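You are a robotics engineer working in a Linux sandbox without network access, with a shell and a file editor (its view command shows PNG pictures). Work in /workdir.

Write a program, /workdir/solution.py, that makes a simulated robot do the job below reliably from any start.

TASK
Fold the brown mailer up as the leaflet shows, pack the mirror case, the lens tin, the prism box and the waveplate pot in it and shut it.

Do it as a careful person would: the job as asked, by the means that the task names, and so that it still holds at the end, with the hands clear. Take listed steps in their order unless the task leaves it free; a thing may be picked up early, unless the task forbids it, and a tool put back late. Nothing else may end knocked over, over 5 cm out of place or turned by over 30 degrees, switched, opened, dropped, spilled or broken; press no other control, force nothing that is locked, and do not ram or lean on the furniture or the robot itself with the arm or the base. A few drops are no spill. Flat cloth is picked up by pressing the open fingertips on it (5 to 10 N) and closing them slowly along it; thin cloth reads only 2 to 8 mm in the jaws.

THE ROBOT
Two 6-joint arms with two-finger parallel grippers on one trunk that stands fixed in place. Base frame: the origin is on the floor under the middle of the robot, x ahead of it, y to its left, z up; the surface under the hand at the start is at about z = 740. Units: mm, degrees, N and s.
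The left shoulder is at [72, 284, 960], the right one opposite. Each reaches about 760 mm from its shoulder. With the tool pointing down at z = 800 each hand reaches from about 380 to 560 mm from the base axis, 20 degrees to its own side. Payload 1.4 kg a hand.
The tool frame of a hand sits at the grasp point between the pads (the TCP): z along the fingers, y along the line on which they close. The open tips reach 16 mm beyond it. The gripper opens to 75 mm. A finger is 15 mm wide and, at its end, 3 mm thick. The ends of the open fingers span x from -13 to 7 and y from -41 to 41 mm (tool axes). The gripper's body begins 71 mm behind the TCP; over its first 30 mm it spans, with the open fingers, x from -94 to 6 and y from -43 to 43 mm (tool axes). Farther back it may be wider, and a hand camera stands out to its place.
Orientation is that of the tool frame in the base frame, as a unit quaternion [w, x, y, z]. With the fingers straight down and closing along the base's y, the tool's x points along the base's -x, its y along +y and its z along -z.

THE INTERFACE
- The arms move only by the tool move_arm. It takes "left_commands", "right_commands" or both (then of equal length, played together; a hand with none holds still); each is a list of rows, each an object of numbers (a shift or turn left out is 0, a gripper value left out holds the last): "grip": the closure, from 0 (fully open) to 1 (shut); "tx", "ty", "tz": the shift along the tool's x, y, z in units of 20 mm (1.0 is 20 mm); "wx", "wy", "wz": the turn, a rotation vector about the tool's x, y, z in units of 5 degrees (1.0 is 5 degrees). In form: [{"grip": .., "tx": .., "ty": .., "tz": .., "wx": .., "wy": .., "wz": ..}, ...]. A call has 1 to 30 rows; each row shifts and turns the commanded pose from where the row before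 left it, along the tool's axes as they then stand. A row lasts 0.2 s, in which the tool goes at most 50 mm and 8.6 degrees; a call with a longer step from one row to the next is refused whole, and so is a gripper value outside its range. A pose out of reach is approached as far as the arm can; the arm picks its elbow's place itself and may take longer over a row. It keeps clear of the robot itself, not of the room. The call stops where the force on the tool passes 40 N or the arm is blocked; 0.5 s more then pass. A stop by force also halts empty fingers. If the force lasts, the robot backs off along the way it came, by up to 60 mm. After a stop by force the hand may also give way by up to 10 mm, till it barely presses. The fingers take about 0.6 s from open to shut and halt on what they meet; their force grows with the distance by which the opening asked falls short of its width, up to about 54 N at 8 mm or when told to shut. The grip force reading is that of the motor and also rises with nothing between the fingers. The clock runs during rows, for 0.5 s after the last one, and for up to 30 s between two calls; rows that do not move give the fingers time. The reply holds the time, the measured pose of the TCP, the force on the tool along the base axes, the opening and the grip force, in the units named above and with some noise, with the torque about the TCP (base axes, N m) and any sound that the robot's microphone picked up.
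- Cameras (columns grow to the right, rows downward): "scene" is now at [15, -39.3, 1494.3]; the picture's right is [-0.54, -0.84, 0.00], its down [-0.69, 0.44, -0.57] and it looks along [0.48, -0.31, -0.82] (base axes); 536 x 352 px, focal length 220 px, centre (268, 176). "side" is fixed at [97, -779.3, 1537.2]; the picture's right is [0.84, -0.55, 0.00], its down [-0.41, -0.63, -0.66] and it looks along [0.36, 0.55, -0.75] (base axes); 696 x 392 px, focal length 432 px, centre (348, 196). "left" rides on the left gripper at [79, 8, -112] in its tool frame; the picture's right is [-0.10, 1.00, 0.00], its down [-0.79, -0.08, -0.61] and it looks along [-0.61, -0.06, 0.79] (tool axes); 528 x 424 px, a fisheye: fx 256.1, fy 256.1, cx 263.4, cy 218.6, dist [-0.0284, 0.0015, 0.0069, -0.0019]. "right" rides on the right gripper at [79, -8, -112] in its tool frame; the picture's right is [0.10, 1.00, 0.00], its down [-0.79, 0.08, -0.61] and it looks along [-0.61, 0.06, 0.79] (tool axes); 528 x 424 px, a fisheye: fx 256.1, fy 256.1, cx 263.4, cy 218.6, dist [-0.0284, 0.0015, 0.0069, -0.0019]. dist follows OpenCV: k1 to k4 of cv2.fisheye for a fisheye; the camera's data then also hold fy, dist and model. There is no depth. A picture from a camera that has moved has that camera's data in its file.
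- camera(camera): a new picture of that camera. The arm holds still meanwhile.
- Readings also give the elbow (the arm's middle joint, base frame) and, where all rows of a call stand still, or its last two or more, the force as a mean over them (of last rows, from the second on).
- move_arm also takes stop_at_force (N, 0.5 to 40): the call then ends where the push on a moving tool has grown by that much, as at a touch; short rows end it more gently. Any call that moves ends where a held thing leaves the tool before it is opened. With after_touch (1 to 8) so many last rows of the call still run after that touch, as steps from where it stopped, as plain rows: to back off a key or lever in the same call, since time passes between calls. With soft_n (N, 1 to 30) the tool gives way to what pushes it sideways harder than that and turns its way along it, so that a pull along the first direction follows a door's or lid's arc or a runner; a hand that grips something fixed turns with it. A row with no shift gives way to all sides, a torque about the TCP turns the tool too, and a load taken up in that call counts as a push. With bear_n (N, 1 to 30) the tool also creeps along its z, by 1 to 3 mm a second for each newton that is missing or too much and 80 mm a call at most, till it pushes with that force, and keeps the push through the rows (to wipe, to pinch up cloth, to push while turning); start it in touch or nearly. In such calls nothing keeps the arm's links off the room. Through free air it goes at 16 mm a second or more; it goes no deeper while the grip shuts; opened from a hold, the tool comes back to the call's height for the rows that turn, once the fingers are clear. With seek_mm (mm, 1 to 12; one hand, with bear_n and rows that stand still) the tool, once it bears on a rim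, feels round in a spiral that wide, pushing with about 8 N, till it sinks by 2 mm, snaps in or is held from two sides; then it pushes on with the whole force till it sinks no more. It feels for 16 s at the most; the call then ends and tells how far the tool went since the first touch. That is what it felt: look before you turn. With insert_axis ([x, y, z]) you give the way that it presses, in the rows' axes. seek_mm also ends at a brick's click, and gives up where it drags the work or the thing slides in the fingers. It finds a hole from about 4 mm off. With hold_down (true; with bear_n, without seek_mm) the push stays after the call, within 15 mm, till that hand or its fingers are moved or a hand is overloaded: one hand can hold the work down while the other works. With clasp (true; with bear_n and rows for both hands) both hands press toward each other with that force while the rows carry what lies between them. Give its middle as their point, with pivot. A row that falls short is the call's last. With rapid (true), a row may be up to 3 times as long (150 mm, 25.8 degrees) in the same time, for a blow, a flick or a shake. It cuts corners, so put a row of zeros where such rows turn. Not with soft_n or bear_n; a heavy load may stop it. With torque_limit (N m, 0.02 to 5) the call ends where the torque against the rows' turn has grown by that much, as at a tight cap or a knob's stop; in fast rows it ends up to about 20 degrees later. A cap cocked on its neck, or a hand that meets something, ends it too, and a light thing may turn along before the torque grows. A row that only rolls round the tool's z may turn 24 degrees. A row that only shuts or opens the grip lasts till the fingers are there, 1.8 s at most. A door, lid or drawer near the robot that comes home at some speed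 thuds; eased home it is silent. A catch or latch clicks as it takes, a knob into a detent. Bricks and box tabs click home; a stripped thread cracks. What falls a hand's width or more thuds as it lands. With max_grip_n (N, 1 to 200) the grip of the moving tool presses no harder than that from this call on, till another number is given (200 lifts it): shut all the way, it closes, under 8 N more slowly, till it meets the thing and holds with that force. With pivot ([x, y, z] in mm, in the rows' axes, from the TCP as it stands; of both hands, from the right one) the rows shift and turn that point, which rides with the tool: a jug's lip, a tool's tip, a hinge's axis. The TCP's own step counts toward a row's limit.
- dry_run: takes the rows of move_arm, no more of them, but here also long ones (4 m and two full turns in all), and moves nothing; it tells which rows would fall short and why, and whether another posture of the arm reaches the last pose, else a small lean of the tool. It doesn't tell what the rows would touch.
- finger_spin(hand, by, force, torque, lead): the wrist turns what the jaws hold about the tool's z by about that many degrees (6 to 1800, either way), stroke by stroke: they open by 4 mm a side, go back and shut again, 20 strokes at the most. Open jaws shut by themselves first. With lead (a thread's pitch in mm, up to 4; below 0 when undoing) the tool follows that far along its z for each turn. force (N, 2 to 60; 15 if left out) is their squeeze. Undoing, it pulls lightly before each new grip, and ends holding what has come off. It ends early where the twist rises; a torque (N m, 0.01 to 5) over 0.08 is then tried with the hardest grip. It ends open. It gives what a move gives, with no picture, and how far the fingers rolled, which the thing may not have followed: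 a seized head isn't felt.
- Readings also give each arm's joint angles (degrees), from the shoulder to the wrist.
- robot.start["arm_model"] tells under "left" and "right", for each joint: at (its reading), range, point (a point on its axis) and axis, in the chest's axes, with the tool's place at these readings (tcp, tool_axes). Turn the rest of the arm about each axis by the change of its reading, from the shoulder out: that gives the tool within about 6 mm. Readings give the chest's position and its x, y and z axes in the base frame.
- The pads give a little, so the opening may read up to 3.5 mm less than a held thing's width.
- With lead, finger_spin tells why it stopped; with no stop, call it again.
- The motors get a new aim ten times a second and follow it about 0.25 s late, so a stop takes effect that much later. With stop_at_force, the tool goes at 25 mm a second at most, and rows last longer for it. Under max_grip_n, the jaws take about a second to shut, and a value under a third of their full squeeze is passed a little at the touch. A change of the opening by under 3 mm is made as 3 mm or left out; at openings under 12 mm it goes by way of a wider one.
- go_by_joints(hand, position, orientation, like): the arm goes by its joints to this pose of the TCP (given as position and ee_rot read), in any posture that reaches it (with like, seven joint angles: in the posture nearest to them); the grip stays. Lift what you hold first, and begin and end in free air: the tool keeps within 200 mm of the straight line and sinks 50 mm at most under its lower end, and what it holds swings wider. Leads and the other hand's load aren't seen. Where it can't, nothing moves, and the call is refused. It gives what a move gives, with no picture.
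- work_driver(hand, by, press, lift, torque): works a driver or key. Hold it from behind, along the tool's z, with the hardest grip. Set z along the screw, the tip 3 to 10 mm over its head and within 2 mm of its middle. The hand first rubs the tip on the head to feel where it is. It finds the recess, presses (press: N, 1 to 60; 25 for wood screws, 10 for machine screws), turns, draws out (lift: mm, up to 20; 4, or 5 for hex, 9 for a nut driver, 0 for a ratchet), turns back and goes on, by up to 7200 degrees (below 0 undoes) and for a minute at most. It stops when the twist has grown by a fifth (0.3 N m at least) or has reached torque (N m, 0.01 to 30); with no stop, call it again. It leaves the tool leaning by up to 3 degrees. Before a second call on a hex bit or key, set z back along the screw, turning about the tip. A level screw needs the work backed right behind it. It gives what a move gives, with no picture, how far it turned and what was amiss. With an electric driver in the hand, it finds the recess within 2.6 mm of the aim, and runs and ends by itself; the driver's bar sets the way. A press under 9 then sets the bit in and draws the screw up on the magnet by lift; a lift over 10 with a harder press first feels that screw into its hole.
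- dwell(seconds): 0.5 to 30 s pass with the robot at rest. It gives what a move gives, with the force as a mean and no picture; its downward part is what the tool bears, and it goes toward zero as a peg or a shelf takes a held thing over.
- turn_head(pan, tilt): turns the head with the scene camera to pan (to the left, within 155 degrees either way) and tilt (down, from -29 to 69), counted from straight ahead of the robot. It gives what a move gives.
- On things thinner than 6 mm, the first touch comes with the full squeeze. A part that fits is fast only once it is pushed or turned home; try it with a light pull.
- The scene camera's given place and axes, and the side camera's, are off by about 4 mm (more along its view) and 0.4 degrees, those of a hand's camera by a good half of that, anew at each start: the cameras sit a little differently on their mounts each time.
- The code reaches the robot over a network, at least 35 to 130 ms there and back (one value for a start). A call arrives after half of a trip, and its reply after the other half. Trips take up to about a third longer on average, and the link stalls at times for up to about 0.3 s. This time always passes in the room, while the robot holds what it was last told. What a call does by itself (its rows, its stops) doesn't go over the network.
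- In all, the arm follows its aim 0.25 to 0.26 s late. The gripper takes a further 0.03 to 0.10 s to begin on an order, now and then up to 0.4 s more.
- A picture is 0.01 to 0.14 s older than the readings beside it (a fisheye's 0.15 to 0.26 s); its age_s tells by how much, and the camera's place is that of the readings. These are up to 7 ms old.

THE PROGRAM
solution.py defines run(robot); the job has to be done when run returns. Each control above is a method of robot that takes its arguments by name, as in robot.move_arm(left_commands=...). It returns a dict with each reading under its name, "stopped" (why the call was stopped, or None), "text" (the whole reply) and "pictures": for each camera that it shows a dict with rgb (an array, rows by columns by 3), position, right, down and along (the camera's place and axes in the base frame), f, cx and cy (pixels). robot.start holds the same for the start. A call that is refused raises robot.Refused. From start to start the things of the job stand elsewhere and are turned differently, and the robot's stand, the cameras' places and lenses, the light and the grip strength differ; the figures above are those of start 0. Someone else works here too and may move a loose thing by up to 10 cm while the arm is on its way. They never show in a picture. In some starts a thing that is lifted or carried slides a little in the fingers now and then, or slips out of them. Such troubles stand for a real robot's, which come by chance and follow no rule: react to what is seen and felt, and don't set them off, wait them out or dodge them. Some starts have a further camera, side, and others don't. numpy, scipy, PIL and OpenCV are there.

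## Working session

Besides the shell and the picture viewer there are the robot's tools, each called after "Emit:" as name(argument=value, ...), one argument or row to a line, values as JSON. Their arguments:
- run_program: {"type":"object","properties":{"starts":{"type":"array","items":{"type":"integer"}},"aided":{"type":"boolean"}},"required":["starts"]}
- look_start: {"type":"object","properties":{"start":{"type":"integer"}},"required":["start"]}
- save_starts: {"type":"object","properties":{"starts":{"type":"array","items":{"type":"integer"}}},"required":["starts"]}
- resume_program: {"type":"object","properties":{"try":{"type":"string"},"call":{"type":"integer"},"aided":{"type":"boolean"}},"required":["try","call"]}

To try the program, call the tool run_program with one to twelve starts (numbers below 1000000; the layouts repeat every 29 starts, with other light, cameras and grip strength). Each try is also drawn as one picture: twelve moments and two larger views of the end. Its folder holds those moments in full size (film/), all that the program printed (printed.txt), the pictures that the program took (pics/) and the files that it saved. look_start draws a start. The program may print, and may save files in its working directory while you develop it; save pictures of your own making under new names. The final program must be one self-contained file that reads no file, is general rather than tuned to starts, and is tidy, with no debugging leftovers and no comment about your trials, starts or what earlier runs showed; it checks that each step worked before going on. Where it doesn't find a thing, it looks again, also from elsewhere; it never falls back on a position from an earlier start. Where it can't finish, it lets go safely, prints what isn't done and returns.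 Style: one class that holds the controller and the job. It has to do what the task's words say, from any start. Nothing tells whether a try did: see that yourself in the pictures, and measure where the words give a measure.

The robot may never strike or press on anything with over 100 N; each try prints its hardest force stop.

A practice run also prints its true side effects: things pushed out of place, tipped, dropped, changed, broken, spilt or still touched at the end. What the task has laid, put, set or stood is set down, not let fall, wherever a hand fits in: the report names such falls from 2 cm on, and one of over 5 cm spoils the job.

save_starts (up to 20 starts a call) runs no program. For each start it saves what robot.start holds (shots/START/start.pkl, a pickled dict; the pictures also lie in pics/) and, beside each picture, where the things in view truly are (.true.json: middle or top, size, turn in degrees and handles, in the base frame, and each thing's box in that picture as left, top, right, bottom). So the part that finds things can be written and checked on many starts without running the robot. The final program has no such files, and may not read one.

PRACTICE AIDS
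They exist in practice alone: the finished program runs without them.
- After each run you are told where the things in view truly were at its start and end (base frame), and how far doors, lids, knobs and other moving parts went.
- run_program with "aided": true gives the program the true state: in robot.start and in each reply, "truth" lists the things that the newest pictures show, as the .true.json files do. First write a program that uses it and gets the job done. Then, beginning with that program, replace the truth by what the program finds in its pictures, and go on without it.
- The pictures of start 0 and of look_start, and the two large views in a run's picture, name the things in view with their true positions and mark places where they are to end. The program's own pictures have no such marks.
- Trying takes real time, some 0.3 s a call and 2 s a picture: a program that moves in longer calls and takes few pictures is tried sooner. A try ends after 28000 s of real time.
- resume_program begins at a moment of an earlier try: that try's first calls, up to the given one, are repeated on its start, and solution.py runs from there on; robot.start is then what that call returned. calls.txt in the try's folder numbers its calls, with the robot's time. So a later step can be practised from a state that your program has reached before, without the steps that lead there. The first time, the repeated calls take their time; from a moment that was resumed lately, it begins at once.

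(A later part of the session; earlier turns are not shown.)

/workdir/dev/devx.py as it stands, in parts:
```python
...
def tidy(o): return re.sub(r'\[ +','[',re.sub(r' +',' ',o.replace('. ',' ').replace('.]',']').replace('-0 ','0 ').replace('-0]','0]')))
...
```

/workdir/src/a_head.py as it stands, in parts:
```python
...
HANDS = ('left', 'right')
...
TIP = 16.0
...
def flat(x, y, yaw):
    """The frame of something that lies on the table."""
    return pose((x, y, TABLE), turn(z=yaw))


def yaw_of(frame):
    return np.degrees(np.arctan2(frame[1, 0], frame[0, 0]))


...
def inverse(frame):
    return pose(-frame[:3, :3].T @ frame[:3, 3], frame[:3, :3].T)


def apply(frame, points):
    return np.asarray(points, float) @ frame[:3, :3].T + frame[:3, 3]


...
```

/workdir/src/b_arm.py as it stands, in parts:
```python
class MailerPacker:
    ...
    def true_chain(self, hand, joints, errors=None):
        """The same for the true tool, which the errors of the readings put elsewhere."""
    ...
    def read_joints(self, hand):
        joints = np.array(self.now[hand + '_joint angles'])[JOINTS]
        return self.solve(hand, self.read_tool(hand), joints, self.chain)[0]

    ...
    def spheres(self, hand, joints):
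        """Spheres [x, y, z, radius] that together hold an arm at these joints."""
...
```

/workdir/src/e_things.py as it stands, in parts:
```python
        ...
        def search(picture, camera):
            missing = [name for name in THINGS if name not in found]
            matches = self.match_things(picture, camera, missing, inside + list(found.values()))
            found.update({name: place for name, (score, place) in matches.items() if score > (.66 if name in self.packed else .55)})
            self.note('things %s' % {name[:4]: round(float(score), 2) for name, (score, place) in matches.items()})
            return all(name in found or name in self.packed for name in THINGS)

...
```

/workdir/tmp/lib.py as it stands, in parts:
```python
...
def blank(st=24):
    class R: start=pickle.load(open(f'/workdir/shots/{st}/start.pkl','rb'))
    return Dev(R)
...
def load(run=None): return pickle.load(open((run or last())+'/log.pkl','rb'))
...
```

```bash
cd /workdir && cat src/e_things.py; cat dev/devx.py dev/full.py res.sh mk.sh
```

```text
    # ------------------------------------------------------------------ the things

    @staticmethod
    def match_thing(picture, camera, name, middle, reach, step, taken=(), inside=False):
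        """The best match for a thing within reach of a middle and away from taken places: score, [x, y, yaw]."""
        low, level = np.subtract(middle, reach + 40), TABLE + inside * CARD + HEIGHT
        image = np.log(blur(top_view(picture, camera, low, [2 * reach + 80] * 2, step, level), .7))
        image -= blur(image, SHADE / step)
        drift = cast(camera, np.array([*middle, level - HEIGHT]), level) - middle
        length, width, is_round = THINGS[name][:3]
        yaws = np.arange(0, 90 if length == width else 180, 15 if is_round or reach > 150 else 5)
        templates = [thing_template(name, yaw, drift, step, BROWN if inside else 1) for yaw in yaws]
        scores = np.array([cv2.matchTemplate(image, template, cv2.TM_CCOEFF_NORMED) for template in templates])
        low = low + step * (len(templates[0]) - 1) / 2
        x, y = np.meshgrid(*[start + step * np.arange(count) for start, count in zip(low, scores.shape[:0:-1])])
        allowed = (x > 140) & (x < 780)
        for place in taken:
            allowed &= np.hypot(x - place[0], y - place[1]) > 36
        best = np.array(np.unravel_index((scores * allowed).argmax(), scores.shape))
        peak, between = scores[tuple(best)], np.zeros(3)
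        for axis, offset in enumerate(np.eye(3, dtype=int)):
            before, after = (scores[tuple((best + sign * offset) % scores.shape)] for sign in (-1, 1))
            between[axis] = np.clip((after - before) / (2 * max(2 * peak - before - after, 1e-6)), -.5, .5)
        yaw, row, column = best + between
        return peak, np.array([low[0] + step * column, low[1] + step * row, yaw * yaws[1]])

    def match_things(self, picture, camera, names, taken=()):
        """Searches the whole table for these things. Gives the score and the place of each."""
        taken, found = list(taken), {}
        while len(found) < len(names):
            matches = []
            for name in set(names) - set(found):
                for y in (-350, 350):
                    place = self.match_thing(picture, camera, name, np.array([480, y]), 350, 3., taken)[1]
                    matches.append((*self.match_thing(picture, camera, name, place[:2], 8, 1.5, taken), name))
            score, place, name = max(matches, key=lambda match: match[0])
            found[name] = score, place
            taken.append(place)
        return found

    def find_things(self):
        """Looks for things outside the mailer, and seeks those that are neither seen nor packed from other places."""
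        found = {}
        inside = list(apply(self.mailer, [(x, y, 0) for x in range(-75, 76, 30) for y in range(-45, 46, 30)])) if self.angles else []

        def search(picture, camera):
            missing = [name for name in THINGS if name not in found]
            matches = self.match_things(picture, camera, missing, inside + list(found.values()))
            found.update({name: place for name, (score, place) in matches.items() if score > (.66 if name in self.packed else .55)})
            self.note('things %s' % {name[:4]: round(float(score), 2) for name, (score, place) in matches.items()})
            return all(name in found or name in self.packed for name in THINGS)

        self.home()
        if not search(*self.glance()):
            self.swing({hand: aim((250, -SIDE[hand] * 230, 1000), lean(SIDE[hand] * 20, -15)) for hand in HANDS}, WORLD)
            complete = search(*self.glance())
            self.home()
            for (x, y, z, heading), hand in product(SEARCH_VIEWS, HANDS):
                if not complete:
                    self.swing({hand: aim((x, -SIDE[hand] * y, z), lean(-SIDE[hand] * heading))}, WORLD, still=2)
                    complete = search(*self.look(hand))
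                    self.home(hand)
        self.things, self.packed = found, [name for name in self.packed if name not in found]

    @staticmethod
    def holding(place, heading, pitch, height, width=None):
        """The waypoint of a hand round a thing, leant back by a pitch, with its fingertips at a height."""
        return aim((*place[:2], TABLE + height), turn(z=heading) @ lean(0, -pitch), width=width)

    def grasp(self, hand, name, place, pitches):
        """The best heading and pitch at which a hand takes a thing at a place, or None."""
        length, width, is_round = THINGS[name][:3]
        bearing = self.facing(hand, place)[0]
        turns = np.arange(0, 360, 15 if is_round else 90 if length == width else 180)
        headings = sorted(wrap(turns + (0 if is_round else place[2] - bearing)), key=abs) + bearing
        others = [footprint(other, lie).astype(np.float32) for other, lie in self.things.items() if other != name]
        for pitch, heading in product(pitches, headings):
            ahead, across = polar(heading), polar(heading + 90)
            low_parts = [(place[:2] + along * ahead + side * (width / 2 + 14) * across, 7) for along in (-10, 0, 10) for side in (-1, 1)]
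            if not -20 < pitch < 40:
                low_parts.append((place[:2] - 3.5 * pitch * ahead, 45))
            if (all(cv2.pointPolygonTest(other, spot.tolist(), True) < -room for other in others for spot, room in low_parts)
                    and self.can_hold(hand, place, heading, pitch)):
                return heading, pitch
        return None

    def can_hold(self, hand, place, heading, pitch):
        return all(self.reaches(hand, self.holding(place, heading, pitch, height)) for height in (7, 45, 90))

    def pick(self, hand, name, pitches):
        """Looks at a thing from close by and lifts it a little. Tells whether it found a way to take it."""
        width, place, moved = THINGS[name][1], self.things[name], np.inf
        for _ in range(4):
            grasp = self.grasp(hand, name, place, pitches)
            if grasp is None:
                return False
            if moved < 25:
                break
            self.swing({hand: self.holding(place, *grasp, 90, 75)}, WORLD, still=1)
            others = [lie for other, lie in self.things.items() if other != name]
            score, seen = self.match_thing(*self.look(hand), name, place[:2], 30, 1., others)
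            self.note(f'see {name} {score:.2f} {seen - place}', thing=(name, seen))
            if score < .48:
                return False
            moved, place = np.hypot(*(seen - place)[:2]), seen
        self.things[name] = place
        self.move({hand: [self.holding(place, *grasp, 40, min(75, width + 24))]}, WORLD)
        self.guide({hand: [self.holding(place, *grasp, 28)]}, (1, 1, 1), WORLD)
        self.move({hand: [self.holding(place, *grasp, 8)]}, WORLD, mm=10, still=1)
        self.note('down', hand, frame=WORLD)
        if self.tool(hand)[2] @ (0, 0, TIP, 1) > TABLE + 15:
            raise RuntimeError(f'the fingers do not get down beside the {name}')
        self.move({hand: [self.holding(place, *grasp, 8, 0)]}, WORLD, still=3)
        self.carrying = hand, name, np.r_[place[:2], grasp[0]], grasp[1]
        self.bear([self.holding(place, *grasp, 36)], WORLD, mm=15)
        return True

    def holds(self):
        hand, name = self.carrying[:2]
        return abs(self.now[hand + '_width'] - THINGS[name][1] + 1.5) < 5

    def bear(self, path, frame=None, **pace):
        """Carries the thing that is held along waypoints, and checks that it is still there."""
        self.move({self.carrying[0]: path}, frame, **pace)
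        if not self.holds():
            raise RuntimeError(f'the {self.carrying[1]} is not in the fingers')

    def let_go(self):
        """Opens the carrying hand a little wider than its thing and lifts it straight up."""
        (hand, name, *_), self.carrying = self.carrying, None
        here = self.true_chain(hand, self.arms[hand].joints)[0]
        self.move({hand: [aim(apply(here, (0, 0, TIP)), here[:3, :3], width=THINGS[name][1] + 7)]}, WORLD, still=3)
        self.rise(hand, height=40)

    def set_down(self, place):
        """Lowers the thing that is held onto the table at a place [x, y, heading]."""
        hand, _, _, pitch = self.carrying
        self.bear([self.holding(place, place[2], pitch, 14)], WORLD, mm=25)
        self.bear([self.holding(place, place[2], pitch, 6)], WORLD, mm=4, still=1)
        self.let_go()
        self.rise(hand, height=90)

    def crowded(self, goal):
        """The part of the table's map that the mailer and the low hands sweep, on the way to this lie and after."""
        start = np.r_[apply(self.mailer, MIDDLE)[:2], yaw_of(self.mailer)]
        end = np.r_[apply(flat(*goal), MIDDLE)[:2], start[2] + wrap(goal[2] - start[2])]
        blank = np.concatenate(panel_corners({}))
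        shapes = [apply(flat(*lie) @ pose(np.negative(MIDDLE)), blank) for lie in np.linspace(start, end, 12)]
        shapes.append(apply(flat(*goal), [(x, y, 0) for x in (-110, 110) for y in (-230, 410)]))
        shapes.append(apply(flat(*UPRIGHT), [(x, y, 0) for x in (-350, 350) for y in (-30, 100)]))
        shapes.append(apply(flat(*UPRIGHT), np.c_[260 * polar(np.arange(0, 360, 15)).T, np.zeros(24)]))
        return self.swept_by(shapes)

    def swept_by(self, shapes):
        mask = np.zeros(self.table.shape, np.uint8)
        for shape in shapes:
            fill(mask, (shape[:, :2] - MAP_LOW) / MAP_STEP)
        return mask > 0

    def bare_table(self):
        """The part of the table's map where a thing can be set down."""
        picture, camera = self.glance()
        light = np.log(blur(top_view(picture, camera, MAP_LOW, MAP_SIZE, MAP_STEP).mean(-1), 1.5))
        blank = grow(self.silhouette(camera, self.mailer, {}, MAP_LOW, light.shape, MAP_STEP) > 0, 20 / MAP_STEP)
        rough = (np.hypot(*np.gradient(light, MAP_STEP)) > .006).astype(np.uint8)
        rough = cv2.morphologyEx(rough, cv2.MORPH_OPEN, np.ones((2, 2), np.uint8)) | self.hidden(camera, MAP_LOW, light.shape, MAP_STEP)
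        for place in self.things.values():
            cv2.circle(rough, ((place[:2] - MAP_LOW) / MAP_STEP).astype(int).tolist(), int(64 / MAP_STEP), 0, -1)
        patches = cv2.connectedComponents((~grow((rough > 0) & ~blank, 40 / MAP_STEP)).astype(np.uint8))[1]
        return patches == np.bincount(patches[blank])[1:].argmax() + 1

    def nearer_hand(self, name):
        return min(HANDS, key=lambda hand: self.facing(hand, self.things[name])[1])

    def is_ready(self, name, crowded):
        """Whether a thing lies out of the way, where a hand can take it as it is to be packed."""
        place = self.things[name]
        column, row = ((place[:2] - MAP_LOW) / MAP_STEP).astype(int)
        parked = name in self.parked and np.hypot(*(place - self.parked[name])[:2]) < 25
        return ((parked or not grow(crowded, 36 / MAP_STEP)[row, column])
                and self.grasp(self.nearer_hand(name), name, place, [SLOTS[name][3]]) is not None)

    def parking(self, hand, name, pitch, crowded, pitches):
        """The nearest bare place in reach at this pitch from which a thing can be taken again at other pitches, or None."""
        spots = MAP_LOW + MAP_STEP * np.argwhere(self.table & ~grow(crowded, 50 / MAP_STEP))[::7, ::-1]
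        for other, place in self.things.items():
            spots = spots[(other == name) | (np.hypot(*(spots - place[:2]).T) > 90)]
        bearings, distances = self.facing(hand, spots)
        costs = np.hypot(*(spots - self.things[name][:2]).T) + 3 * np.maximum(np.abs(distances - 385 - pitch / 2) - 50, 0)
        best = [index for index in np.argsort(costs) if distances[index] < 470 + 6.5 * pitch][:400:5]
        for twist, index in product((0, 45, -45), best):
            place = np.r_[spots[index], bearings[index] + twist]
            if self.can_hold(hand, place, place[2], pitch) and self.grasp(hand, name, place, pitches):
                return place
        return None

    def arc(self, hand, start, end, pitch, height):
        """Waypoints that carry a thing round an arm's foot, from one place [x, y, heading] to another."""
        foot, ends = self.arms[hand].points[0][:2], []
        for place in (start, end):
            bearing, distance = self.facing(hand, place)
            ends.append((bearing, distance, wrap(place[2] - bearing)))
        path = [self.holding(foot + distance * polar(bearing), bearing + twist, pitch, height)
                for bearing, distance, twist in np.linspace(*ends, 9)[1:]]
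        return [self.skirt(hand, waypoint) for waypoint in path[:-1]] + path[-1:]

    def set_aside(self, name, crowded):
        """Moves a thing to where it is out of the way and in easy reach. Tells whether it could take it."""
        if not self.pick(self.nearer_hand(name), name, PITCHES):
            return False
        hand, _, start, pitch = self.carrying
        place = self.parking(hand, name, pitch, crowded, [SLOTS[name][3]])
        if place is not None:
            self.parked[name] = place
        else:
            covered = self.swept_by([apply(self.mailer, np.concatenate(panel_corners(self.angles)))])
            place = self.parking(hand, name, pitch, covered, PITCHES[:PITCHES.index(pitch) or 1])
        if place is None:
            raise RuntimeError(f'there is no room for the {name}')
        self.bear(self.arc(hand, start, place, pitch, 36), WORLD, mm=25)
        self.set_down(place)
        return True

    def make_ready(self, name):
        """Shifts a thing that has come to lie where it cannot be taken for packing, or else its nearest neighbour."""
        crowded = self.swept_by([apply(self.mailer, [(x, y, 0) for x in (-200, 200) for y in (-150, 150)])])
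        place = self.parked[name] = self.things[name]
        if not self.is_ready(name, crowded):
            for other in sorted(self.things, key=lambda other: np.hypot(*(self.things[other] - place)[:2])):
                if self.set_aside(other, crowded):
                    break
            self.find_things()

    def leave_box(self, hand, pitch):
        """Takes a hand out of the open box, forward from under the wings and over its side wall."""
        self.rise(hand, height=40)
        self.move({hand: [aim((x, -25, 100), lean(90, 0, -pitch)) for x in (self.tip(hand)[0], SIDE[hand] * 190)]}, mm=30)

    def put_in(self, name):
        """Takes a thing from the table and sets it down in its place in the box."""
        def placing(x, y, height):
            return aim((x, y, height), lean(90, 0, -pitch))

        self.straighten()
        self.find_things()
        if name in self.things:
            self.locate(lid=2, tuck_flap=3)
            self.make_ready(name)
        if name not in self.things:
            return
        hand, (x, entry, y, pitch) = self.nearer_hand(name), SLOTS[name]
        self.side, beside = 1, SIDE[hand] * 190
        if not self.pick(hand, name, [pitch]):
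            raise RuntimeError(f'the {name} cannot be taken')
        end = np.r_[apply(self.mailer, (beside, -25, 0))[:2], yaw_of(self.mailer) + 90]
        self.bear(self.arc(hand, self.carrying[2], end, pitch, 36), WORLD, mm=30)
        self.packed.append(name)
        del self.things[name]
        self.bear([placing(beside, -25, 92), placing(x, -25, 92), placing(x, entry, 45)], mm=25)
        self.guide({hand: [placing(x, entry, 38)]}, (1, 1, 0))
        for nudge in (0, -5, -10, 5):
            self.bear([placing(x, entry + nudge, 38), placing(x, entry + nudge, 16)], mm=6, still=1)
            if self.miss(hand)[2] < 7:
                break
            self.note('blocked', hand)
        self.bear([placing(x, y, 16), placing(x, y, 9)], mm=4, still=1)
        self.note('placed', hand)
        if self.miss(hand)[2] > 30:
            raise RuntimeError(f'the {name} does not get down into the box')
        self.let_go()
        self.leave_box(hand, pitch)
        self.note('packed', thing=(name, apply(self.mailer, (x, y, 0))))

    def look_inside(self, hand='left'):
        """Looks into the open box from above. Gives the places of the packed things that are seen in it."""
        self.side, found = 1, {}
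        self.swing({hand: aim((-190, -45, 115), lean(90), width=75)})
        self.move({hand: [aim((0, -45, 115), lean(90))]}, still=2)
        picture, camera = self.look(hand)
        self.move({hand: [aim((-190, -45, 115), lean(90))]})
        for name in self.packed:
            score, place = self.match_thing(picture, camera, name, self.mailer[:2, 3], 85, 1.5, found.values(), inside=True)
            self.note(f'inside {name} {score:.2f}', thing=(name, place))
            if score > .43:
                found[name] = place
        return found

    def take_back(self):
        """Puts a thing that is still in the fingers after a mishap back where it lay."""
        hand, name, place, pitch = self.carrying
        if self.holds():
            if name in self.packed:
                self.leave_box(hand, pitch)
                self.packed.remove(name)
            tool = self.tool(hand)
            here = np.r_[apply(tool, (0, 0, TIP))[:2], yaw_of(tool) + 180]
            self.bear(self.arc(hand, here, place, pitch, 36), WORLD, mm=25)
            self.set_down(place)
        else:
            self.let_go()

import pickle, os
np.set_printoptions(precision=1, suppress=True, linewidth=200)
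SHORT={'front wall':'FW','back wall':'BW','lid':'LID','tuck flap':'TK','left front ear':'LFE','right front ear':'RFE','left back ear':'LBE','right back ear':'RBE','left outer wall':'LO','left wall top':'LT','left inner wall':'LI','right outer wall':'RO','right wall top':'RT','right inner wall':'RI','left lid wing':'LW','right lid wing':'RW'}
def tidy(o): return re.sub(r'\[ +','[',re.sub(r' +',' ',o.replace('. ',' ').replace('.]',']').replace('-0 ','0 ').replace('-0]','0]')))
class Dev(MailerPacker):
    side=1; gauge=np.eye(4)
    def __init__(s, robot, state=None):
        s.log=[]; s.calls=0; s.T={}; s.shown={}; s.lines=[]
        if state:
            s.holder=None; s.grip=-68; s.first='right'; s.__dict__.update(pickle.load(open(f'/workdir/{state}.pkl','rb'))); s.robot=robot; s.now=robot.start if 'left_position' in robot.start else s.now
        else: super().__init__(robot)
        for a in s.arms.values(): a.errors=np.r_[a.errors,0,0,0][:19]
        s.lines=[]; s.take(robot.start)
    def say(s,o): s.lines.append(tidy(o))
    def remark(s,c,o):
        if c: s.say('  ! '+o)
    def take(s,r):
        s.T.update({t['name']:t for t in r.get('truth',[])})
    def call(s,name,**kw):
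        r=super().call(name,**kw); s.calls+=1; s.take(r)
        for l in r['text'].split('\n'):
            if not l.startswith(('left_','right_','chest','head','clock','taken')) and 'allow a turn' not in l and 'stops so far' not in l and 'hardest press' not in l and l.strip(): s.say(f'   >> {s.calls} {l[:200]}')
        s.log.append(dict(name=name,call=s.calls,reply=r,now={k:v for k,v in s.now.items() if k not in('pictures','truth')},errors={h:a.errors.copy() for h,a in s.arms.items()},mailer=s.mailer.copy(),T=dict(s.T),angles=dict(s.angles),eye=s.eye_error.copy(),things=dict(s.things),clutter=s.clutter))
        return r
    def keep(s,name):
        s.say(f'== state {name} {s.steps()[name][0]} call {s.calls}')
        pickle.dump({k:v for k,v in s.__dict__.items() if k not in ('robot','log')},open(f'{name}.pkl','wb'))
    def go(s,after=None,until=None):
        for k in range(0 if after is None else int(after)+1,len(s.steps()) if until is None else int(until)+1):
            st=s.steps()[k]
            for n in range(TRIES):
                if s.attempt(*st): break
                s.say(f'RETRY {st[0]} #{s.calls}')
            else: raise RuntimeError('could not '+st[0])
            s.keep(k)
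    def save(s): pickle.dump(s.log,open('log.pkl','wb')); open('notes.txt','w').write('\n'.join(s.lines)+'\n')
    def pic(s,c='scene'):
        try: return s.look(c) if c in HANDS else s.call('camera',camera=c)
        except RuntimeError: return None
    def true_lie(s):
        m=s.T['brown mailer']; return [m['centre'][0],m['centre'][1],m['yaw']]
    def sync(s): s.mailer=flat(*s.true_lie())
    def ang(s): return {v:s.T['brown mailer '+k]['now'] for k,v in SHORT.items() if 'brown mailer '+k in s.T}
    def note(s,tag,*hands,frame=None,thing=None):
        o=f'{tag} #{s.calls}'; frame=s.work() if frame is None else frame
        if 'brown mailer' in s.T:
            m=s.T['brown mailer']; D=inverse(s.mailer)@s.gauge@flat(*s.true_lie()); o+=f' d={D[0,3]:.0f},{D[1,3]:.0f},{yaw_of(D):.0f}'+(f' tilt {m["tilt"]}' if m.get('tilt') else '')
            for k,v in s.ang().items():
                if abs(v-s.shown.get(k,0))>1.5: o+=f' {k}={v:.0f}'; s.shown[k]=v
        if thing and thing[0] in s.T: t=s.T[thing[0]]; o+=f' true-est {apply(s.gauge,t["centre"])[:2]-thing[1][:2]} z{t["centre"][2]:.0f} yaw {t["yaw"]:.0f} tilt {t["tilt"]}'
        for h in hands:
            want=apply(inverse(frame)@s.true_chain(h,s.arms[h].joints)[0],(0,0,TIP)); tip=apply(inverse(frame)@s.tool(h),(0,0,TIP))
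            o+=f' | {h[0]} {tip.round(0)} e{(tip-want).round(0)} F{(np.array(s.now[h+"_contact_force"])@frame[:3,:3]).round(0)} w{s.now[h+"_width"]:.1f}'
        s.say(o)
    def report(s,fits,fit,spreads):
        s.log and s.log[-1].setdefault('fits',[]).append((s.mailer.copy(),dict(s.angles),s.eye_error.copy(),spreads,(fit.state[0],dict(fit.state[1]))))
        A=s.ang(); old=s.mailer; s.mailer=fit.state[0]
        s.note(f'  fit {fit.agrees:.2f}'+(' w'+'/'.join(str(f.wrong) for f in fits) if len(fits)>1 else '')+''.join(f" {v}~{fit.state[1].get(k,0):.0f}"+(f"({A[v]:.0f})" if v in A else '') for k,v in ((k.replace('lid wing','wing'),v) for k,v in SHORT.items()) if k in spreads)); s.mailer=old
    def view_blank(s,hand):
        n=len(s.views); before=s.arms[hand].errors.copy(); ok=super().view_blank(hand)
        if not ok: s.say(f'  no view {hand}')
        return ok
    def calibrate(s,views):
        ok=True; super().calibrate(views); f=s.fit_arms(); r=f.fun[44+3*len(s.lies):].reshape(-1,6)
        if 'brown mailer' in s.T: s.gauge=s.mailer@inverse(flat(*s.true_lie()))
        s.say(f'cal {ok} {[a.errors[:6].round(1) for a in s.arms.values()]} eye {s.eye_error} gauge {np.r_[s.mailer[:2,3]-s.true_lie()[:2],yaw_of(s.gauge)] if "brown mailer" in s.T else ""} res mm {(np.linalg.norm(r[:,:3],axis=1)*.6).round(1)}'); return ok
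def run(robot):
    global D
    D=None
    try: job(robot); print('DONE',D.calls)
    except Exception as e:
        import traceback; o=f'ABORT #{D.calls} {e!r} '+' '.join(f'{f.name}:{f.lineno}' for f in traceback.extract_tb(e.__traceback__)[2:]); print(o); D.say(o); D.pic('scene'); D.pic('side'); D.note('end')
    finally:
        if D is not None: D.save()
def dev(robot,state=None):
    global D
    D=Dev(robot,state); return D
def job(robot):
    dev(robot).go()
#!/bin/bash
# ./res.sh RUN STATE [UNTIL] : builds a solution.py that goes on after a kept state
cd /workdir; R=$(ls -d runs/$1*); U=None; [ -n "$3" ] && U="'$3'"
echo "def job(robot): dev(robot,'$R/$2').go('$2',$U)" > dev/res.py; ./mk.sh dev/res.py; echo $R; grep "== state $2 " $R/notes.txt
#!/bin/bash
cd /workdir; cat src/[a-y]_*.py dev/devx.py "$@" > solution.py; python3 -m py_compile solution.py; date
```

```bash
cd /workdir && ls runs | tail -14; cat tmp/h.py; cat tmp/lib.py; cat tmp/ed.py; grep -n "" runs/*070_start7/notes.txt | sed -n '/state 4/,$p' | cut -c1-260 | head -50
```

```text
066_start3
067_start3
068_start3
069_start2
070_start1
070_start10
070_start11
070_start21
070_start4
070_start5
070_start6
070_start7
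070_start8
070_start9
"""python3 tmp/h.py RUN hand a b : tip of a hand in the TRUE mailer frame, force, joints"""
exec(open('/workdir/tmp/lib.py').read())
run,h,a,b=sys.argv[1:5]; L=load('/workdir/runs/'+run); s=blank(int(run.split('start')[1])%29); G=pickle.load(open(f'/workdir/runs/{run}/2.pkl','rb')).get('gauge',np.eye(4)) if os.path.exists(f'/workdir/runs/{run}/2.pkl') else np.eye(4)
for e in L:
    if int(a)<=e['call']<=int(b):
        s.now=e['now']; s.arms[h].errors=e['errors'][h]; m=e['T']['brown mailer']; M=G@flat(*m['centre'][:2],m['yaw']); T=inverse(M)@s.true_chain(h,s.read_joints(h))[0]
        print(tidy(f"{e['call']} {e['name'][:4]} box {m['centre']} {m['yaw']:.0f} t{m['tilt']} tip {apply(T,(0,0,TIP)).round()} z{(T[:3,2]*100).round()} F{(np.array(e['now'][h+'_contact_force'])@M[:3,:3]).round()} q{s.read_joints(h).round()}").replace('.0',''))
import glob,pickle,sys,os
exec(''.join(open(f).read() for f in sorted(glob.glob('/workdir/src/[a-y]_*.py')))+open('/workdir/dev/devx.py').read())
def blank(st=24):
    class R: start=pickle.load(open(f'/workdir/shots/{st}/start.pkl','rb'))
    return Dev(R)
def last(k=-1): return sorted(glob.glob('/workdir/runs/*'))[k]
def load(run=None): return pickle.load(open((run or last())+'/log.pkl','rb'))
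def bright(im,g=.7): return (255*(im/255.)**g).astype(np.uint8)
def sheet(ims,cols,w=None,name='a'):
    w=w or ims[0].shape[1]; ims=[cv2.resize(i,(w,int(i.shape[0]*w/i.shape[1])),interpolation=cv2.INTER_CUBIC if w>i.shape[1] else cv2.INTER_AREA) for i in ims]
    h=max(i.shape[0] for i in ims); ims=[np.pad(i,((0,h-i.shape[0]),(0,0),(0,0))) for i in ims]
    ims+=[ims[0]*0]*(-len(ims)%cols)
    cv2.imwrite(f'/workdir/tmp/{name}.png',np.vstack([np.hstack(ims[i:i+cols]) for i in range(0,len(ims),cols)])[...,::-1])
def trace(L,a=0,b=9999):
    for e in L:
        if a<=e['call']<=b and 'brown mailer' in e['T']:
            m=e['T']['brown mailer']; print(e['call'],e['name'],m['centre'],m['yaw'],m['tilt'],[np.round(e['now'][h+'_position']).tolist() for h in HANDS],' '.join('%s=%.0f'%(v,e['T']['brown mailer '+k]['now']) for k,v in SHORT.items() if 'brown mailer '+k in e['T'] and v in ('FW','BW','LID','TK','LW','RW')))
import re
def sub(p,a,b,n=1):
    p='/workdir/'+p; t=open(p).read()
    if a not in t: print('!!! MISS',p,repr(a[:90])); return
    open(p,'w').write(t.replace(a,b) if n==0 else t.replace(a,b,n))
def between(p,a,b,new):
    p='/workdir/'+p; t=open(p).read()
    if a not in t or (b and b not in t[t.index(a):]): print('!!! MISS',p,repr(a[:60]),repr(b)); return
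    i=t.index(a); j=t.index(b,i) if b else len(t); open(p,'w').write(t[:i]+new+t[j:])
45:== state 4 stand the back wall up call 187
46: ! swing right gap 7 wanted 4 lifts (12, 36)
47: fit 0.94 BW~87(86) #191 d=-3,-1,0
48: >> 194 stopped in row 13 (right hand): the force on the tool passed its limit at 40 N (the readings are from after the stop); the commanded pose is now the measured one
49:MISHAP stand the front wall up: stopped in row 13 (right hand): the force on the tool passed its limit at 40 N (the readings are from after the stop); the commanded pose is now the measured one #194 d=0,9,-1 FW=130 BW=85
50: ! swing right gap 7 wanted 1 lifts (24, 0)
51: fit 0.93 w637/514/839 FW~71(70) BW~82(82) LID~2(2) #204 d=0,-1,0 FW=70 BW=82
52:RETRY stand the front wall up #204
53: ! swing right gap -8 wanted -11 lifts (0, 24)
54: fit 0.92 BW~83(82) #208 d=1,-1,0
55:FW max #212 d=0,0,-1 FW=58 | l [21 -25 18] e[-4 -3 -14] F[-3 -5 6] w0.0 | r [-46 2 7] e[-1 -4 2] F[1 -1 21] w0.0
56:FW rest #217 d=0,0,-1
57: fit 0.94 w670/539/416 FW~59(58) BW~81(82) LID~3(2) #218 d=-0,-0,-0
58:RETRY stand the front wall up #218
59: ! swing right gap -8 wanted -11 lifts (0, 24)
60: fit 0.93 BW~82(82) #222 d=-1,-1,-1
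61:FW max #226 d=-0,-0,0 | l [20 -24 18] e[-5 -2 -14] F[-1 -3 5] w0.0 | r [-46 1 7] e[-1 -5 2] F[1 -1 21] w0.0
62:FW rest #231 d=-0,-0,-0
63: fit 0.94 w653/514/422 FW~59(59) BW~82(82) LID~2(2) #232 d=-0,-0,-0
64:RETRY stand the front wall up #232
65: ! swing right gap -8 wanted -11 lifts (0, 24)
66: fit 0.94 BW~83(82) #236 d=-1,-1,-0
67:FW max #240 d=-0,-0,0 | l [20 -24 18] e[-5 -3 -14] F[-3 -3 6] w0.0 | r [-47 2 7] e[-2 -4 2] F[0 -1 20] w0.0
68:FW rest #245 d=-0,-0,-0
69: fit 0.94 w648/496/417 FW~59(59) BW~82(82) LID~2(2) #246 d=-0,-1,-0
70:RETRY stand the front wall up #246
71:ABORT #246 RuntimeError('could not stand the front wall up') go:1848
72:end #248 d=-0,-1,-0
```

```bash
cd /workdir && grep -h "FW max" runs/070*/notes.txt | cut -c1-200; python3 - <<'E'
exec(open('/workdir/tmp/lib.py').read())
L=load('/workdir/runs/070_start7')
for e in L:
    if 188<=e['call']<=196:
        print(e['call'],e['name'],{k:v for k,v in e['now'].items() if 'force' in k or 'position' in k or 'angles' in k}); 
E
ls runs/070_start7 runs/070_start7/film; grep -E "^ *19[0-6]" runs/070_start7/calls.txt | cut -c1-200
```

```text
FW max #183 d=-0,1,0 FW=145 LFE=-23 RFE=-23 | l [24 -25 32] e[-1 -3 0] F[-1 -7 9] w0.0 | r [-45 3 4] e[0 -3 -1] F[1 -1 21] w0.0
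FW max #212 d=-2,-0,1 FW=144 LFE=-22 RFE=-22 | r [26 -26 34] e[1 -5 2] F[-1 -7 8] w0.0 | l [-44 4 6] e[1 -2 1] F[0 0 22] w0.0
FW max #231 d=0,0,-1 FW=142 LFE=-16 RFE=-16 | l [24 -24 34] e[-1 -3 2] F[0 -5 8] w0.0 | r [-46 2 8] e[-1 -4 3] F[0 0 22] w0.0
FW max #183 d=1,1,0 FW=146 LFE=-27 RFE=-27 | r [24 -25 33] e[-1 -4 1] F[-1 -8 8] w0.0 | l [-47 3 6] e[-2 -3 1] F[1 0 21] w0.0
FW max #176 d=-1,0,0 FW=142 LFE=-17 RFE=-17 | l [26 -24 35] e[1 -3 3] F[-1 -5 8] w0.0 | r [-44 1 6] e[1 -5 1] F[0 -1 22] w0.0
FW max #178 d=1,-1,0 FW=144 LFE=-20 RFE=-20 | l [25 -26 34] e[0 -5 2] F[0 -6 9] w0.0 | r [-45 3 6] e[0 -3 1] F[1 -1 20] w0.0
FW max #195 d=-1,1,1 FW=146 LFE=-27 RFE=-27 | r [25 -26 32] e[0 -5 0] F[-1 -7 10] w0.0 | l [-45 3 7] e[0 -3 2] F[0 1 22] w0.0
FW max #212 d=0,0,-1 FW=58 | l [21 -25 18] e[-4 -3 -14] F[-3 -5 6] w0.0 | r [-46 2 7] e[-1 -4 2] F[1 -1 21] w0.0
FW max #226 d=-0,-0,0 | l [20 -24 18] e[-5 -2 -14] F[-1 -3 5] w0.0 | r [-46 1 7] e[-1 -5 2] F[1 -1 21] w0.0
FW max #240 d=-0,-0,0 | l [20 -24 18] e[-5 -3 -14] F[-3 -3 6] w0.0 | r [-47 2 7] e[-2 -4 2] F[0 -1 20] w0.0
FW max #241 d=-1,1,0 FW=143 LFE=-19 RFE=-19 | r [24 -25 32] e[-1 -3 0] F[0 -6 8] w0.0 | l [-45 5 6] e[0 -1 1] F[0 0 21] w0.0
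FW max #193 d=-1,1,1 FW=144 LFE=-21 RFE=-21 | r [24 -25 33] e[-1 -3 1] F[0 -5 8] w0.0 | l [-46 4 7] e[-1 -2 2] F[0 0 22] w0.0
188 move_arm {'left_position': [307.7, 283.6, 877.3], 'left_contact_force': [0.8, -0.2, -0.1], 'left_finger_force': 44.7, 'left_joint angles': [-17.6, 16.0, 0.0, 119.5, 53.3, 55.9, -3.9], 'right_position': [346.1, 27.8, 884.8], 'right_contact_force': [0.2, -1.3, -0.3], 'right_finger_force': 44.7, 'right_joint angles': [44.3, 44.5, 0.0, 64.6, 66.8, 84.6, 25.8], 'chest position': [-0.1, -0.0, 960.0]}
189 move_arm {'left_position': [307.8, 283.6, 877.4], 'left_contact_force': [0.1, -0.9, 0.4], 'left_finger_force': 44.8, 'left_joint angles': [-17.6, 15.9, 0.0, 119.5, 53.3, 55.9, -3.9], 'right_position': [345.7, 30.5, 776.1], 'right_contact_force': [0.1, 0.6, -0.1], 'right_finger_force': 44.3, 'right_joint angles': [44.6, 52.1, 0.0, 76.5, 47.1, 84.6, 26.1], 'chest position': [-0.1, -0.0, 960.0]}
190 move_arm {'left_position': [307.8, 283.7, 877.4], 'left_contact_force': [-0.6, 0.0, -0.9], 'left_finger_force': 44.6, 'left_joint angles': [-17.6, 15.9, 0.0, 119.5, 53.3, 55.9, -3.9], 'right_position': [344.1, 28.8, 758.7], 'right_contact_force': [-1.7, 0.2, 20.6], 'right_finger_force': 44.3, 'right_joint angles': [44.7, 54.0, 0.0, 77.2, 45.2, 85.0, 26.1], 'chest position': [-0.3, -0.0, 960.0]}
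191 camera {'left_position': [307.8, 283.7, 877.4], 'left_contact_force': [-0.6, 0.0, -0.9], 'left_finger_force': 44.6, 'left_joint angles': [-17.6, 15.9, 0.0, 119.5, 53.3, 55.9, -3.9], 'right_position': [344.1, 28.8, 758.7], 'right_contact_force': [-1.7, 0.2, 20.6], 'right_finger_force': 44.3, 'right_joint angles': [44.7, 54.0, 0.0, 77.2, 45.2, 85.0, 26.1], 'chest position': [-0.3, -0.0, 960.0]}
192 move_arm {'left_position': [379.6, 212.9, 817.4], 'left_contact_force': [-1.0, 0.6, 0.2], 'left_finger_force': 44.2, 'left_joint angles': [-8.5, 35.1, 0.0, 115.5, 28.6, 39.4, 9.7], 'right_position': [344.3, 28.7, 758.7], 'right_contact_force': [0.0, 1.2, 20.3], 'right_finger_force': 44.2, 'right_joint angles': [44.7, 54.1, 0.0, 77.1, 45.3, 84.9, 26.1], 'chest position': [-0.3, -0.0, 960.0]}
193 move_arm {'left_position': [391.0, 165.1, 753.6], 'left_contact_force': [0.2, 0.2, 0.8], 'left_finger_force': 45.0, 'left_joint angles': [-0.4, 45.9, 0.0, 116.8, 6.9, 40.4, 21.9], 'right_position': [344.3, 28.7, 758.7], 'right_contact_force': [-0.3, 1.4, 21.6], 'right_finger_force': 44.0, 'right_joint angles': [44.7, 54.1, 0.0, 77.1, 45.3, 84.9, 26.1], 'chest position': [-0.3, -0.0, 960.0]}
194 move_arm {'left_position': [414.6, 83.0, 781.9], 'left_contact_force': [-0.7, 1.8, 2.4], 'left_finger_force': 43.8, 'left_joint angles': [13.0, 42.9, 0.0, 110.3, 6.4, 48.1, 38.7], 'right_position': [342.5, 29.1, 763.1], 'right_contact_force': [1.0, -0.3, -0.6], 'right_finger_force': 44.0, 'right_joint angles': [44.6, 53.7, 0.0, 76.9, 46.1, 84.1, 26.1], 'chest position': [-0.1, -0.0, 960.0]}
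195 move_arm {'left_position': [415.2, 83.4, 784.8], 'left_contact_force': [0.3, 1.7, 2.1], 'left_mean force': [1.48, 0.49, 1.3], 'left_finger_force': 44.7, 'left_joint angles': [13.0, 42.3, 0.0, 110.5, 6.4, 48.1, 38.6], 'right_position': [343.5, 28.8, 763.1], 'right_contact_force': [0.2, -0.4, 0.2], 'right_mean force': [0.08, -0.02, 0.76], 'right_finger_force': 44.4, 'right_joint angles': [44.6, 53.7, 0.0, 76.9, 46.0, 84.5, 26.1], 'chest position': [-0.1, -0.0, 960.0]}
196 move_arm {'left_position': [404.1, 125.1, 818.9], 'left_contact_force': [1.8, 0.3, -1.6], 'left_finger_force': 44.6, 'left_joint angles': [7.5, 34.5, 0.0, 112.7, 17.6, 47.8, 31.1], 'right_position': [343.4, 28.8, 763.1], 'right_contact_force': [0.9, 0.0, 0.1], 'right_finger_force': 44.4, 'right_joint angles': [44.6, 53.7, 0.0, 76.9, 46.0, 84.5, 26.1], 'chest position': [-0.1, -0.0, 960.0]}
runs/070_start7:
0.pkl
1.pkl
2.pkl
3.pkl
4.pkl
calls.txt
film
film.png
log.pkl
notes.txt
pics
printed.txt
solution.py

runs/070_start7/film:
00_0s.png
01_46s.png
02_60s.png
03_98s.png
04_146s.png
05_206s.png
06_245s.png
07_333s.png
08_368s.png
09_431s.png
10_484s.png
11_528s.png
190 346.2 s move_arm
191 346.2 s camera
192 348.4 s move_arm
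193 350.2 s move_arm
194 353.7 s move_arm
195 354.9 s move_arm
196 356.2 s move_arm
```

```bash
cd /workdir && python3 - <<'E'
exec(open('/workdir/tmp/lib.py').read())
import re
for run in sorted(glob.glob('runs/070_*')):
    st=int(run.split('start')[1]); s=blank(st); L=load(run)
    t=open(run+'/notes.txt').read(); m=re.search(r'FW max #(\d+)',t); c=int(m[1])-1 if st!=7 else 194
    e=[e for e in L if e['call']==c][0]; s.now=e['now']
    for h in HANDS: s.arms[h].errors=e['errors'][h]; s.arms[h].width=0
    A,B=[s.spheres(h,s.read_joints(h)) for h in HANDS]
    D=np.linalg.norm(A[:,None,:3]-B[:,:3],axis=-1)-A[:,None,3]-B[:,3]
    i,j=np.unravel_index(D.argmin(),D.shape)
    print(st,round(D.min()),i//7,i%7,j//7,j%7,[s.read_joints(h).round() for h in HANDS],[s.arms[h].errors[3:6].round(1) for h in HANDS], np.r_[e['mailer'][:2,3],yaw_of(e['mailer'])].round())
print(s.arms['left'].limits)
E
```

```text
1 15 4 6 2 6 [array([ 14.,  40., 116.,  -2.,  48.,  38.]), array([45., 50., 86., 38., 84., 38.])] [array([ 0.2,  0.1, -0.8]), array([ 4.2,  2. , -4.6])] [ 389.   37. -168.]
10 14 2 6 4 6 [array([43., 54., 77., 46., 84., 35.]), array([ 13.,  44., 108.,   8.,  47.,  35.])] [array([ 0.2,  2.1, -1.4]), array([-3.7,  0.7, -1.7])] [398. -37. -10.]
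11 15 4 6 2 6 [array([ 15.,  39., 118.,  -4.,  48.,  31.]), array([44., 54., 77., 47., 86., 33.])] [array([ 1.7, -0.1,  3.7]), array([-0.9, -0.4,  0.2])] [ 389.   42. -169.]
21 14 2 6 4 6 [array([46., 53., 80., 43., 88., 35.]), array([ 12.,  45., 106.,  12.,  44.,  35.])] [array([ 2.3, -2. , -0.4]), array([-6.1,  2.1, -2.7])] [396. -37. -11.]
4 16 6 2 4 6 [array([ 14.,  40., 116.,  -3.,  50.,  37.]), array([45., 53., 78., 43., 87., 30.])] [array([-0.5, -1. ,  1.4]), array([ 1.8, -1.8,  0.9])] [ 395.   39. -166.]
5 13 4 6 2 6 [array([ 13.,  42., 110.,   4.,  48.,  32.]), array([43., 56., 74., 46., 84., 38.])] [array([ 1.2, -1.1, -1.2]), array([ 1. ,  2.1, -3.3])] [ 407.   49. -171.]
6 18 2 6 4 6 [array([43., 55., 75., 48., 85., 34.]), array([ 12.,  44., 110.,   7.,  45.,  33.])] [array([-0.9,  0.5, -1.5]), array([-4. ,  2.5,  1.4])] [395. -40. -12.]
7 19 6 3 4 6 [array([ 13.,  43., 110.,   6.,  48.,  39.]), array([45., 54., 77., 46., 84., 26.])] [array([-6. , -1.1, -1.3]), array([0.8, 0.4, 4.2])] [ 393.   39. -166.]
8 19 4 6 7 2 [array([45., 53., 80., 44., 86., 29.]), array([ 15.,  36., 124., -11.,  51.,  39.])] [array([ 0.8, -0.1,  2.3]), array([ 4.3, -1.2,  0.1])] [386. -40. -13.]
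9 18 4 6 7 2 [array([44., 56., 74., 49., 87., 29.]), array([ 15.,  39., 119.,  -6.,  51.,  38.])] [array([-1.7, -1.6,  1.5]), array([ 2. , -2.2,  0.4])] [393. -40. -13.]
[[-148.  173.]
 [ -88.  118.]
 [   2.  175.]
 [ -88.   88.]
 [   2.  178.]
 [-118.  118.]]
```

View /workdir/runs/070_start7/film.png

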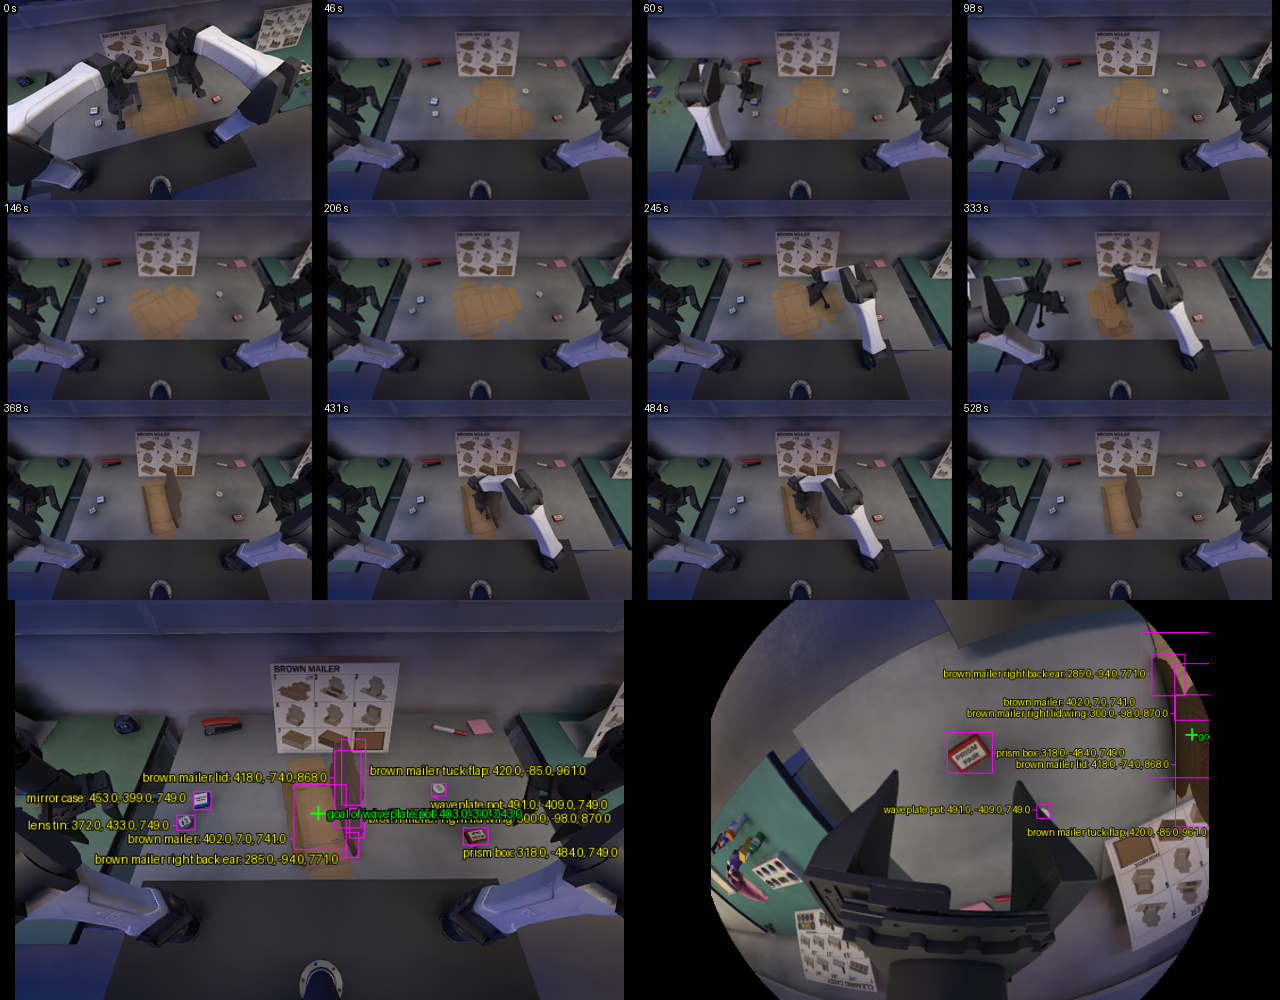

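```bash
cd /workdir && for r in 4 8; do sed -n '/state 19/,$p' runs/070_start$r/notes.txt | cut -c1-220 | head -14; done; python3 - <<'E'
exec(open('/workdir/tmp/lib.py').read())
import re
# all wall holds: find camera calls that follow a load of >18 N at z>55
for run in sorted(glob.glob('runs/070_*')):
    st=int(run.split('start')[1]); s=blank(st); L=load(run); G=pickle.load(open(f'{run}/2.pkl','rb')).get('gauge',np.eye(4))
    for k,e in enumerate(L):
        if e['name']!='move_arm' or k<3 or k+1>=len(L) or L[k+1]['name']!='camera': continue
        for h in HANDS:
            if e['now'][h+'_contact_force'][2]>14 and L[k-1]['now'][h+'_contact_force'][2]<6 and L[k-1]['now'][h+'_position'][2]>800:
                o=''
                for f in (L[k-1],e):
                    s.now=f['now']; s.arms[h].errors=f['errors'][h]; T=inverse(f['mailer'])@s.true_chain(h,s.read_joints(h))[0]
                    m=L[k+1]['T']['brown mailer']; D=inverse(f['mailer'])@G@flat(*m['centre'][:2],m['yaw'])
                    o+=f" tip {apply(T,(0,0,TIP)).round()} F{(np.array(f['now'][h+'_contact_force'])@f['mailer'][:3,:3]).round()}"
                print(tidy(f'{st} #{e["call"]} {h[0]} {o} d={D[:2,3].round()} err{s.arms[h].errors[3:6].round()}'))
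E
```

```text
== state 19 pack the lens tin call 457
 fit 0.93 LID~-17(-16) #461 d=-0,2,0
guide [0 2 2] #464 d=-1,1,0 LID=-5 | l [-5 39 179] e[1 -2 -3] F[-1 4 0] w74.9
guide [0 2 5] #465 d=-1,1,0 LID=18 | l [-5 -7 175] e[1 -2 -6] F[0 3 0] w74.9
guide [0 -7 3] #467 d=-1,1,0 LID=42 | l [-6 -46 155] e[0 8 -4] F[-1 5 1] w74.9
guide [0 3 1] #469 d=-1,1,0 LID=46 | l [-5 -45 155] e[1 -5 0] F[1 0 1] w51.5
guide [0 4 3] #470 d=-1,1,0 TK=76 | l [-4 -37 135] e[2 -4 -4] F[-2 1 3] w51.8
guide [0 -1 4] #472 d=-3,15,0 LID=51 TK=83 | l [-2 -26 124] e[4 2 -4] F[-1 1 2] w51.5
guide [0 -11 1] #474 d=-1,32,0 LID=58 TK=77 | l [-4 -15 114] e[3 13 -1] F[-3 1 2] w51.8
guide [0 -12 -1] #475 d=-1,32,0 LID=65 TK=75 | l [-3 -24 100] e[4 14 2] F[-1 0 2] w51.5
guide [0 -12 -4] #477 d=-1,34,0 LID=74 TK=68 | l [-1 -33 82] e[5 13 4] F[0 0 3] w51.8
hooking #478 d=-1,32,0 LID=80 TK=55 | l [-2 -41 79] e[4 -1 -5] F[1 0 2] w54.7
hooking #479 d=-1,32,0 LID=83 | l [-2 -51 80] e[4 0 -5] F[1 -1 1] w74.9
hooking #480 d=-1,32,0 LID=86 TK=49 | l [-2 -50 76] e[4 2 0] F[1 -3 4] w74.9
== state 19 pack the lens tin call 559
 ! swing right gap -2 wanted -5 lifts (0, 0)
 >> 562 stopped in row 12 (right hand): the force on the tool passed its limit at 40 N (the readings are from after the stop); the commanded pose is now the measured one
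MISHAP shut the lid: stopped in row 12 (right hand): the force on the tool passed its limit at 40 N (the readings are from after the stop); the commanded pose is now the measured one #562 d=-1,1,1
 fit 0.93 w8807/8807/8583/1824 LID~-9(-10) TK~54(51) #572 d=-1,1,1
 fit 0.95 w15574/15930/12822/3935 LID~-10(-10) TK~55(51) #574 d=-4,0,0
RETRY shut the lid #576
 ! swing right gap 0 wanted -3 lifts (0, 0)
 fit 0.92 LID~-8(-10) #580 d=-1,1,1
 fit 0.93 LID~-8(-10) #585 d=-1,1,1
 fit 0.92 LID~-8(-10) #590 d=-2,1,1
MISHAP shut the lid: the mailer cannot be held down #591 d=-2,1,1
 fit 0.92 w8766/8766/3231/1876 LID~-8(-10) TK~56(51) #601 d=-1,1,1
 fit 0.96 w15447/15605/13103/3815 LID~-10(-10) TK~55(51) #603 d=-4,0,0
1 #335 l tip [-104 -3 80] F[0 -2 0] tip [-109 -11 58] F[-1 2 27] d=[0 1] err[0 0 -1]
1 #467 r tip [103 -3 80] F[0 1 0] tip [112 -12 57] F[-2 2 26] d=[-1 0] err[4 2 -5]
10 #361 r tip [105 -6 79] F[1 0 1] tip [110 -9 59] F[0 0 28] d=[-1 2] err[-4 1 -2]
10 #493 r tip [105 -6 80] F[1 0 1] tip [109 -9 60] F[0 0 27] d=[0 0] err[-4 1 -2]
11 #380 l tip [-106 -4 80] F[-1 1 1] tip [-112 -13 57] F[0 2 26] d=[-1 0] err[2 0 4]
11 #512 r tip [105 -5 79] F[1 -1 1] tip [110 -10 59] F[1 0 28] d=[-1 1] err[-1 0 0]
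21 #334 r tip [106 -8 80] F[0 0 1] tip [110 -9 60] F[0 -1 29] d=[-1 1] err[-6 2 -3]
21 #466 r tip [104 -6 80] F[1 0 1] tip [109 -8 61] F[0 -3 29] d=[0 1] err[-6 2 -3]
4 #327 l tip [-105 -8 76] F[0 -1 1] tip [-110 -12 57] F[1 1 28] d=[-1 1] err[0 -1 1]
4 #460 r tip [105 -4 81] F[0 1 1] tip [111 -12 57] F[1 1 24] d=[-1 1] err[2 -2 1]
5 #330 l tip [-105 -5 82] F[0 0 1] tip [-110 -14 57] F[0 1 26] d=[-1 0] err[1 -1 -1]
5 #497 r tip [105 -6 79] F[0 1 1] tip [109 -10 59] F[-1 0 26] d=[-1 6] err[1 2 -3]
6 #361 r tip [105 -5 78] F[0 0 1] tip [110 -9 60] F[0 -1 29] d=[-2 6] err[-4 3 1]
6 #528 r tip [104 -4 80] F[0 1 2] tip [108 -9 60] F[1 -1 29] d=[-1 2] err[-4 3 1]
8 #394 r tip [106 -7 76] F[1 0 0] tip [114 -15 54] F[1 3 26] d=[-2 1] err[4 -1 0]
8 #618 r tip [107 -3 81] F[0 -1 1] tip [113 -13 56] F[-1 2 25] d=[-1 1] err[4 -1 0]
9 #345 r tip [105 -6 79] F[0 0 1] tip [109 -14 58] F[-1 2 26] d=[-1 1] err[2 -2 0]
9 #508 r tip [105 -4 80] F[1 -1 1] tip [109 -13 58] F[-1 2 27] d=[-1 0] err[2 -2 0]
```

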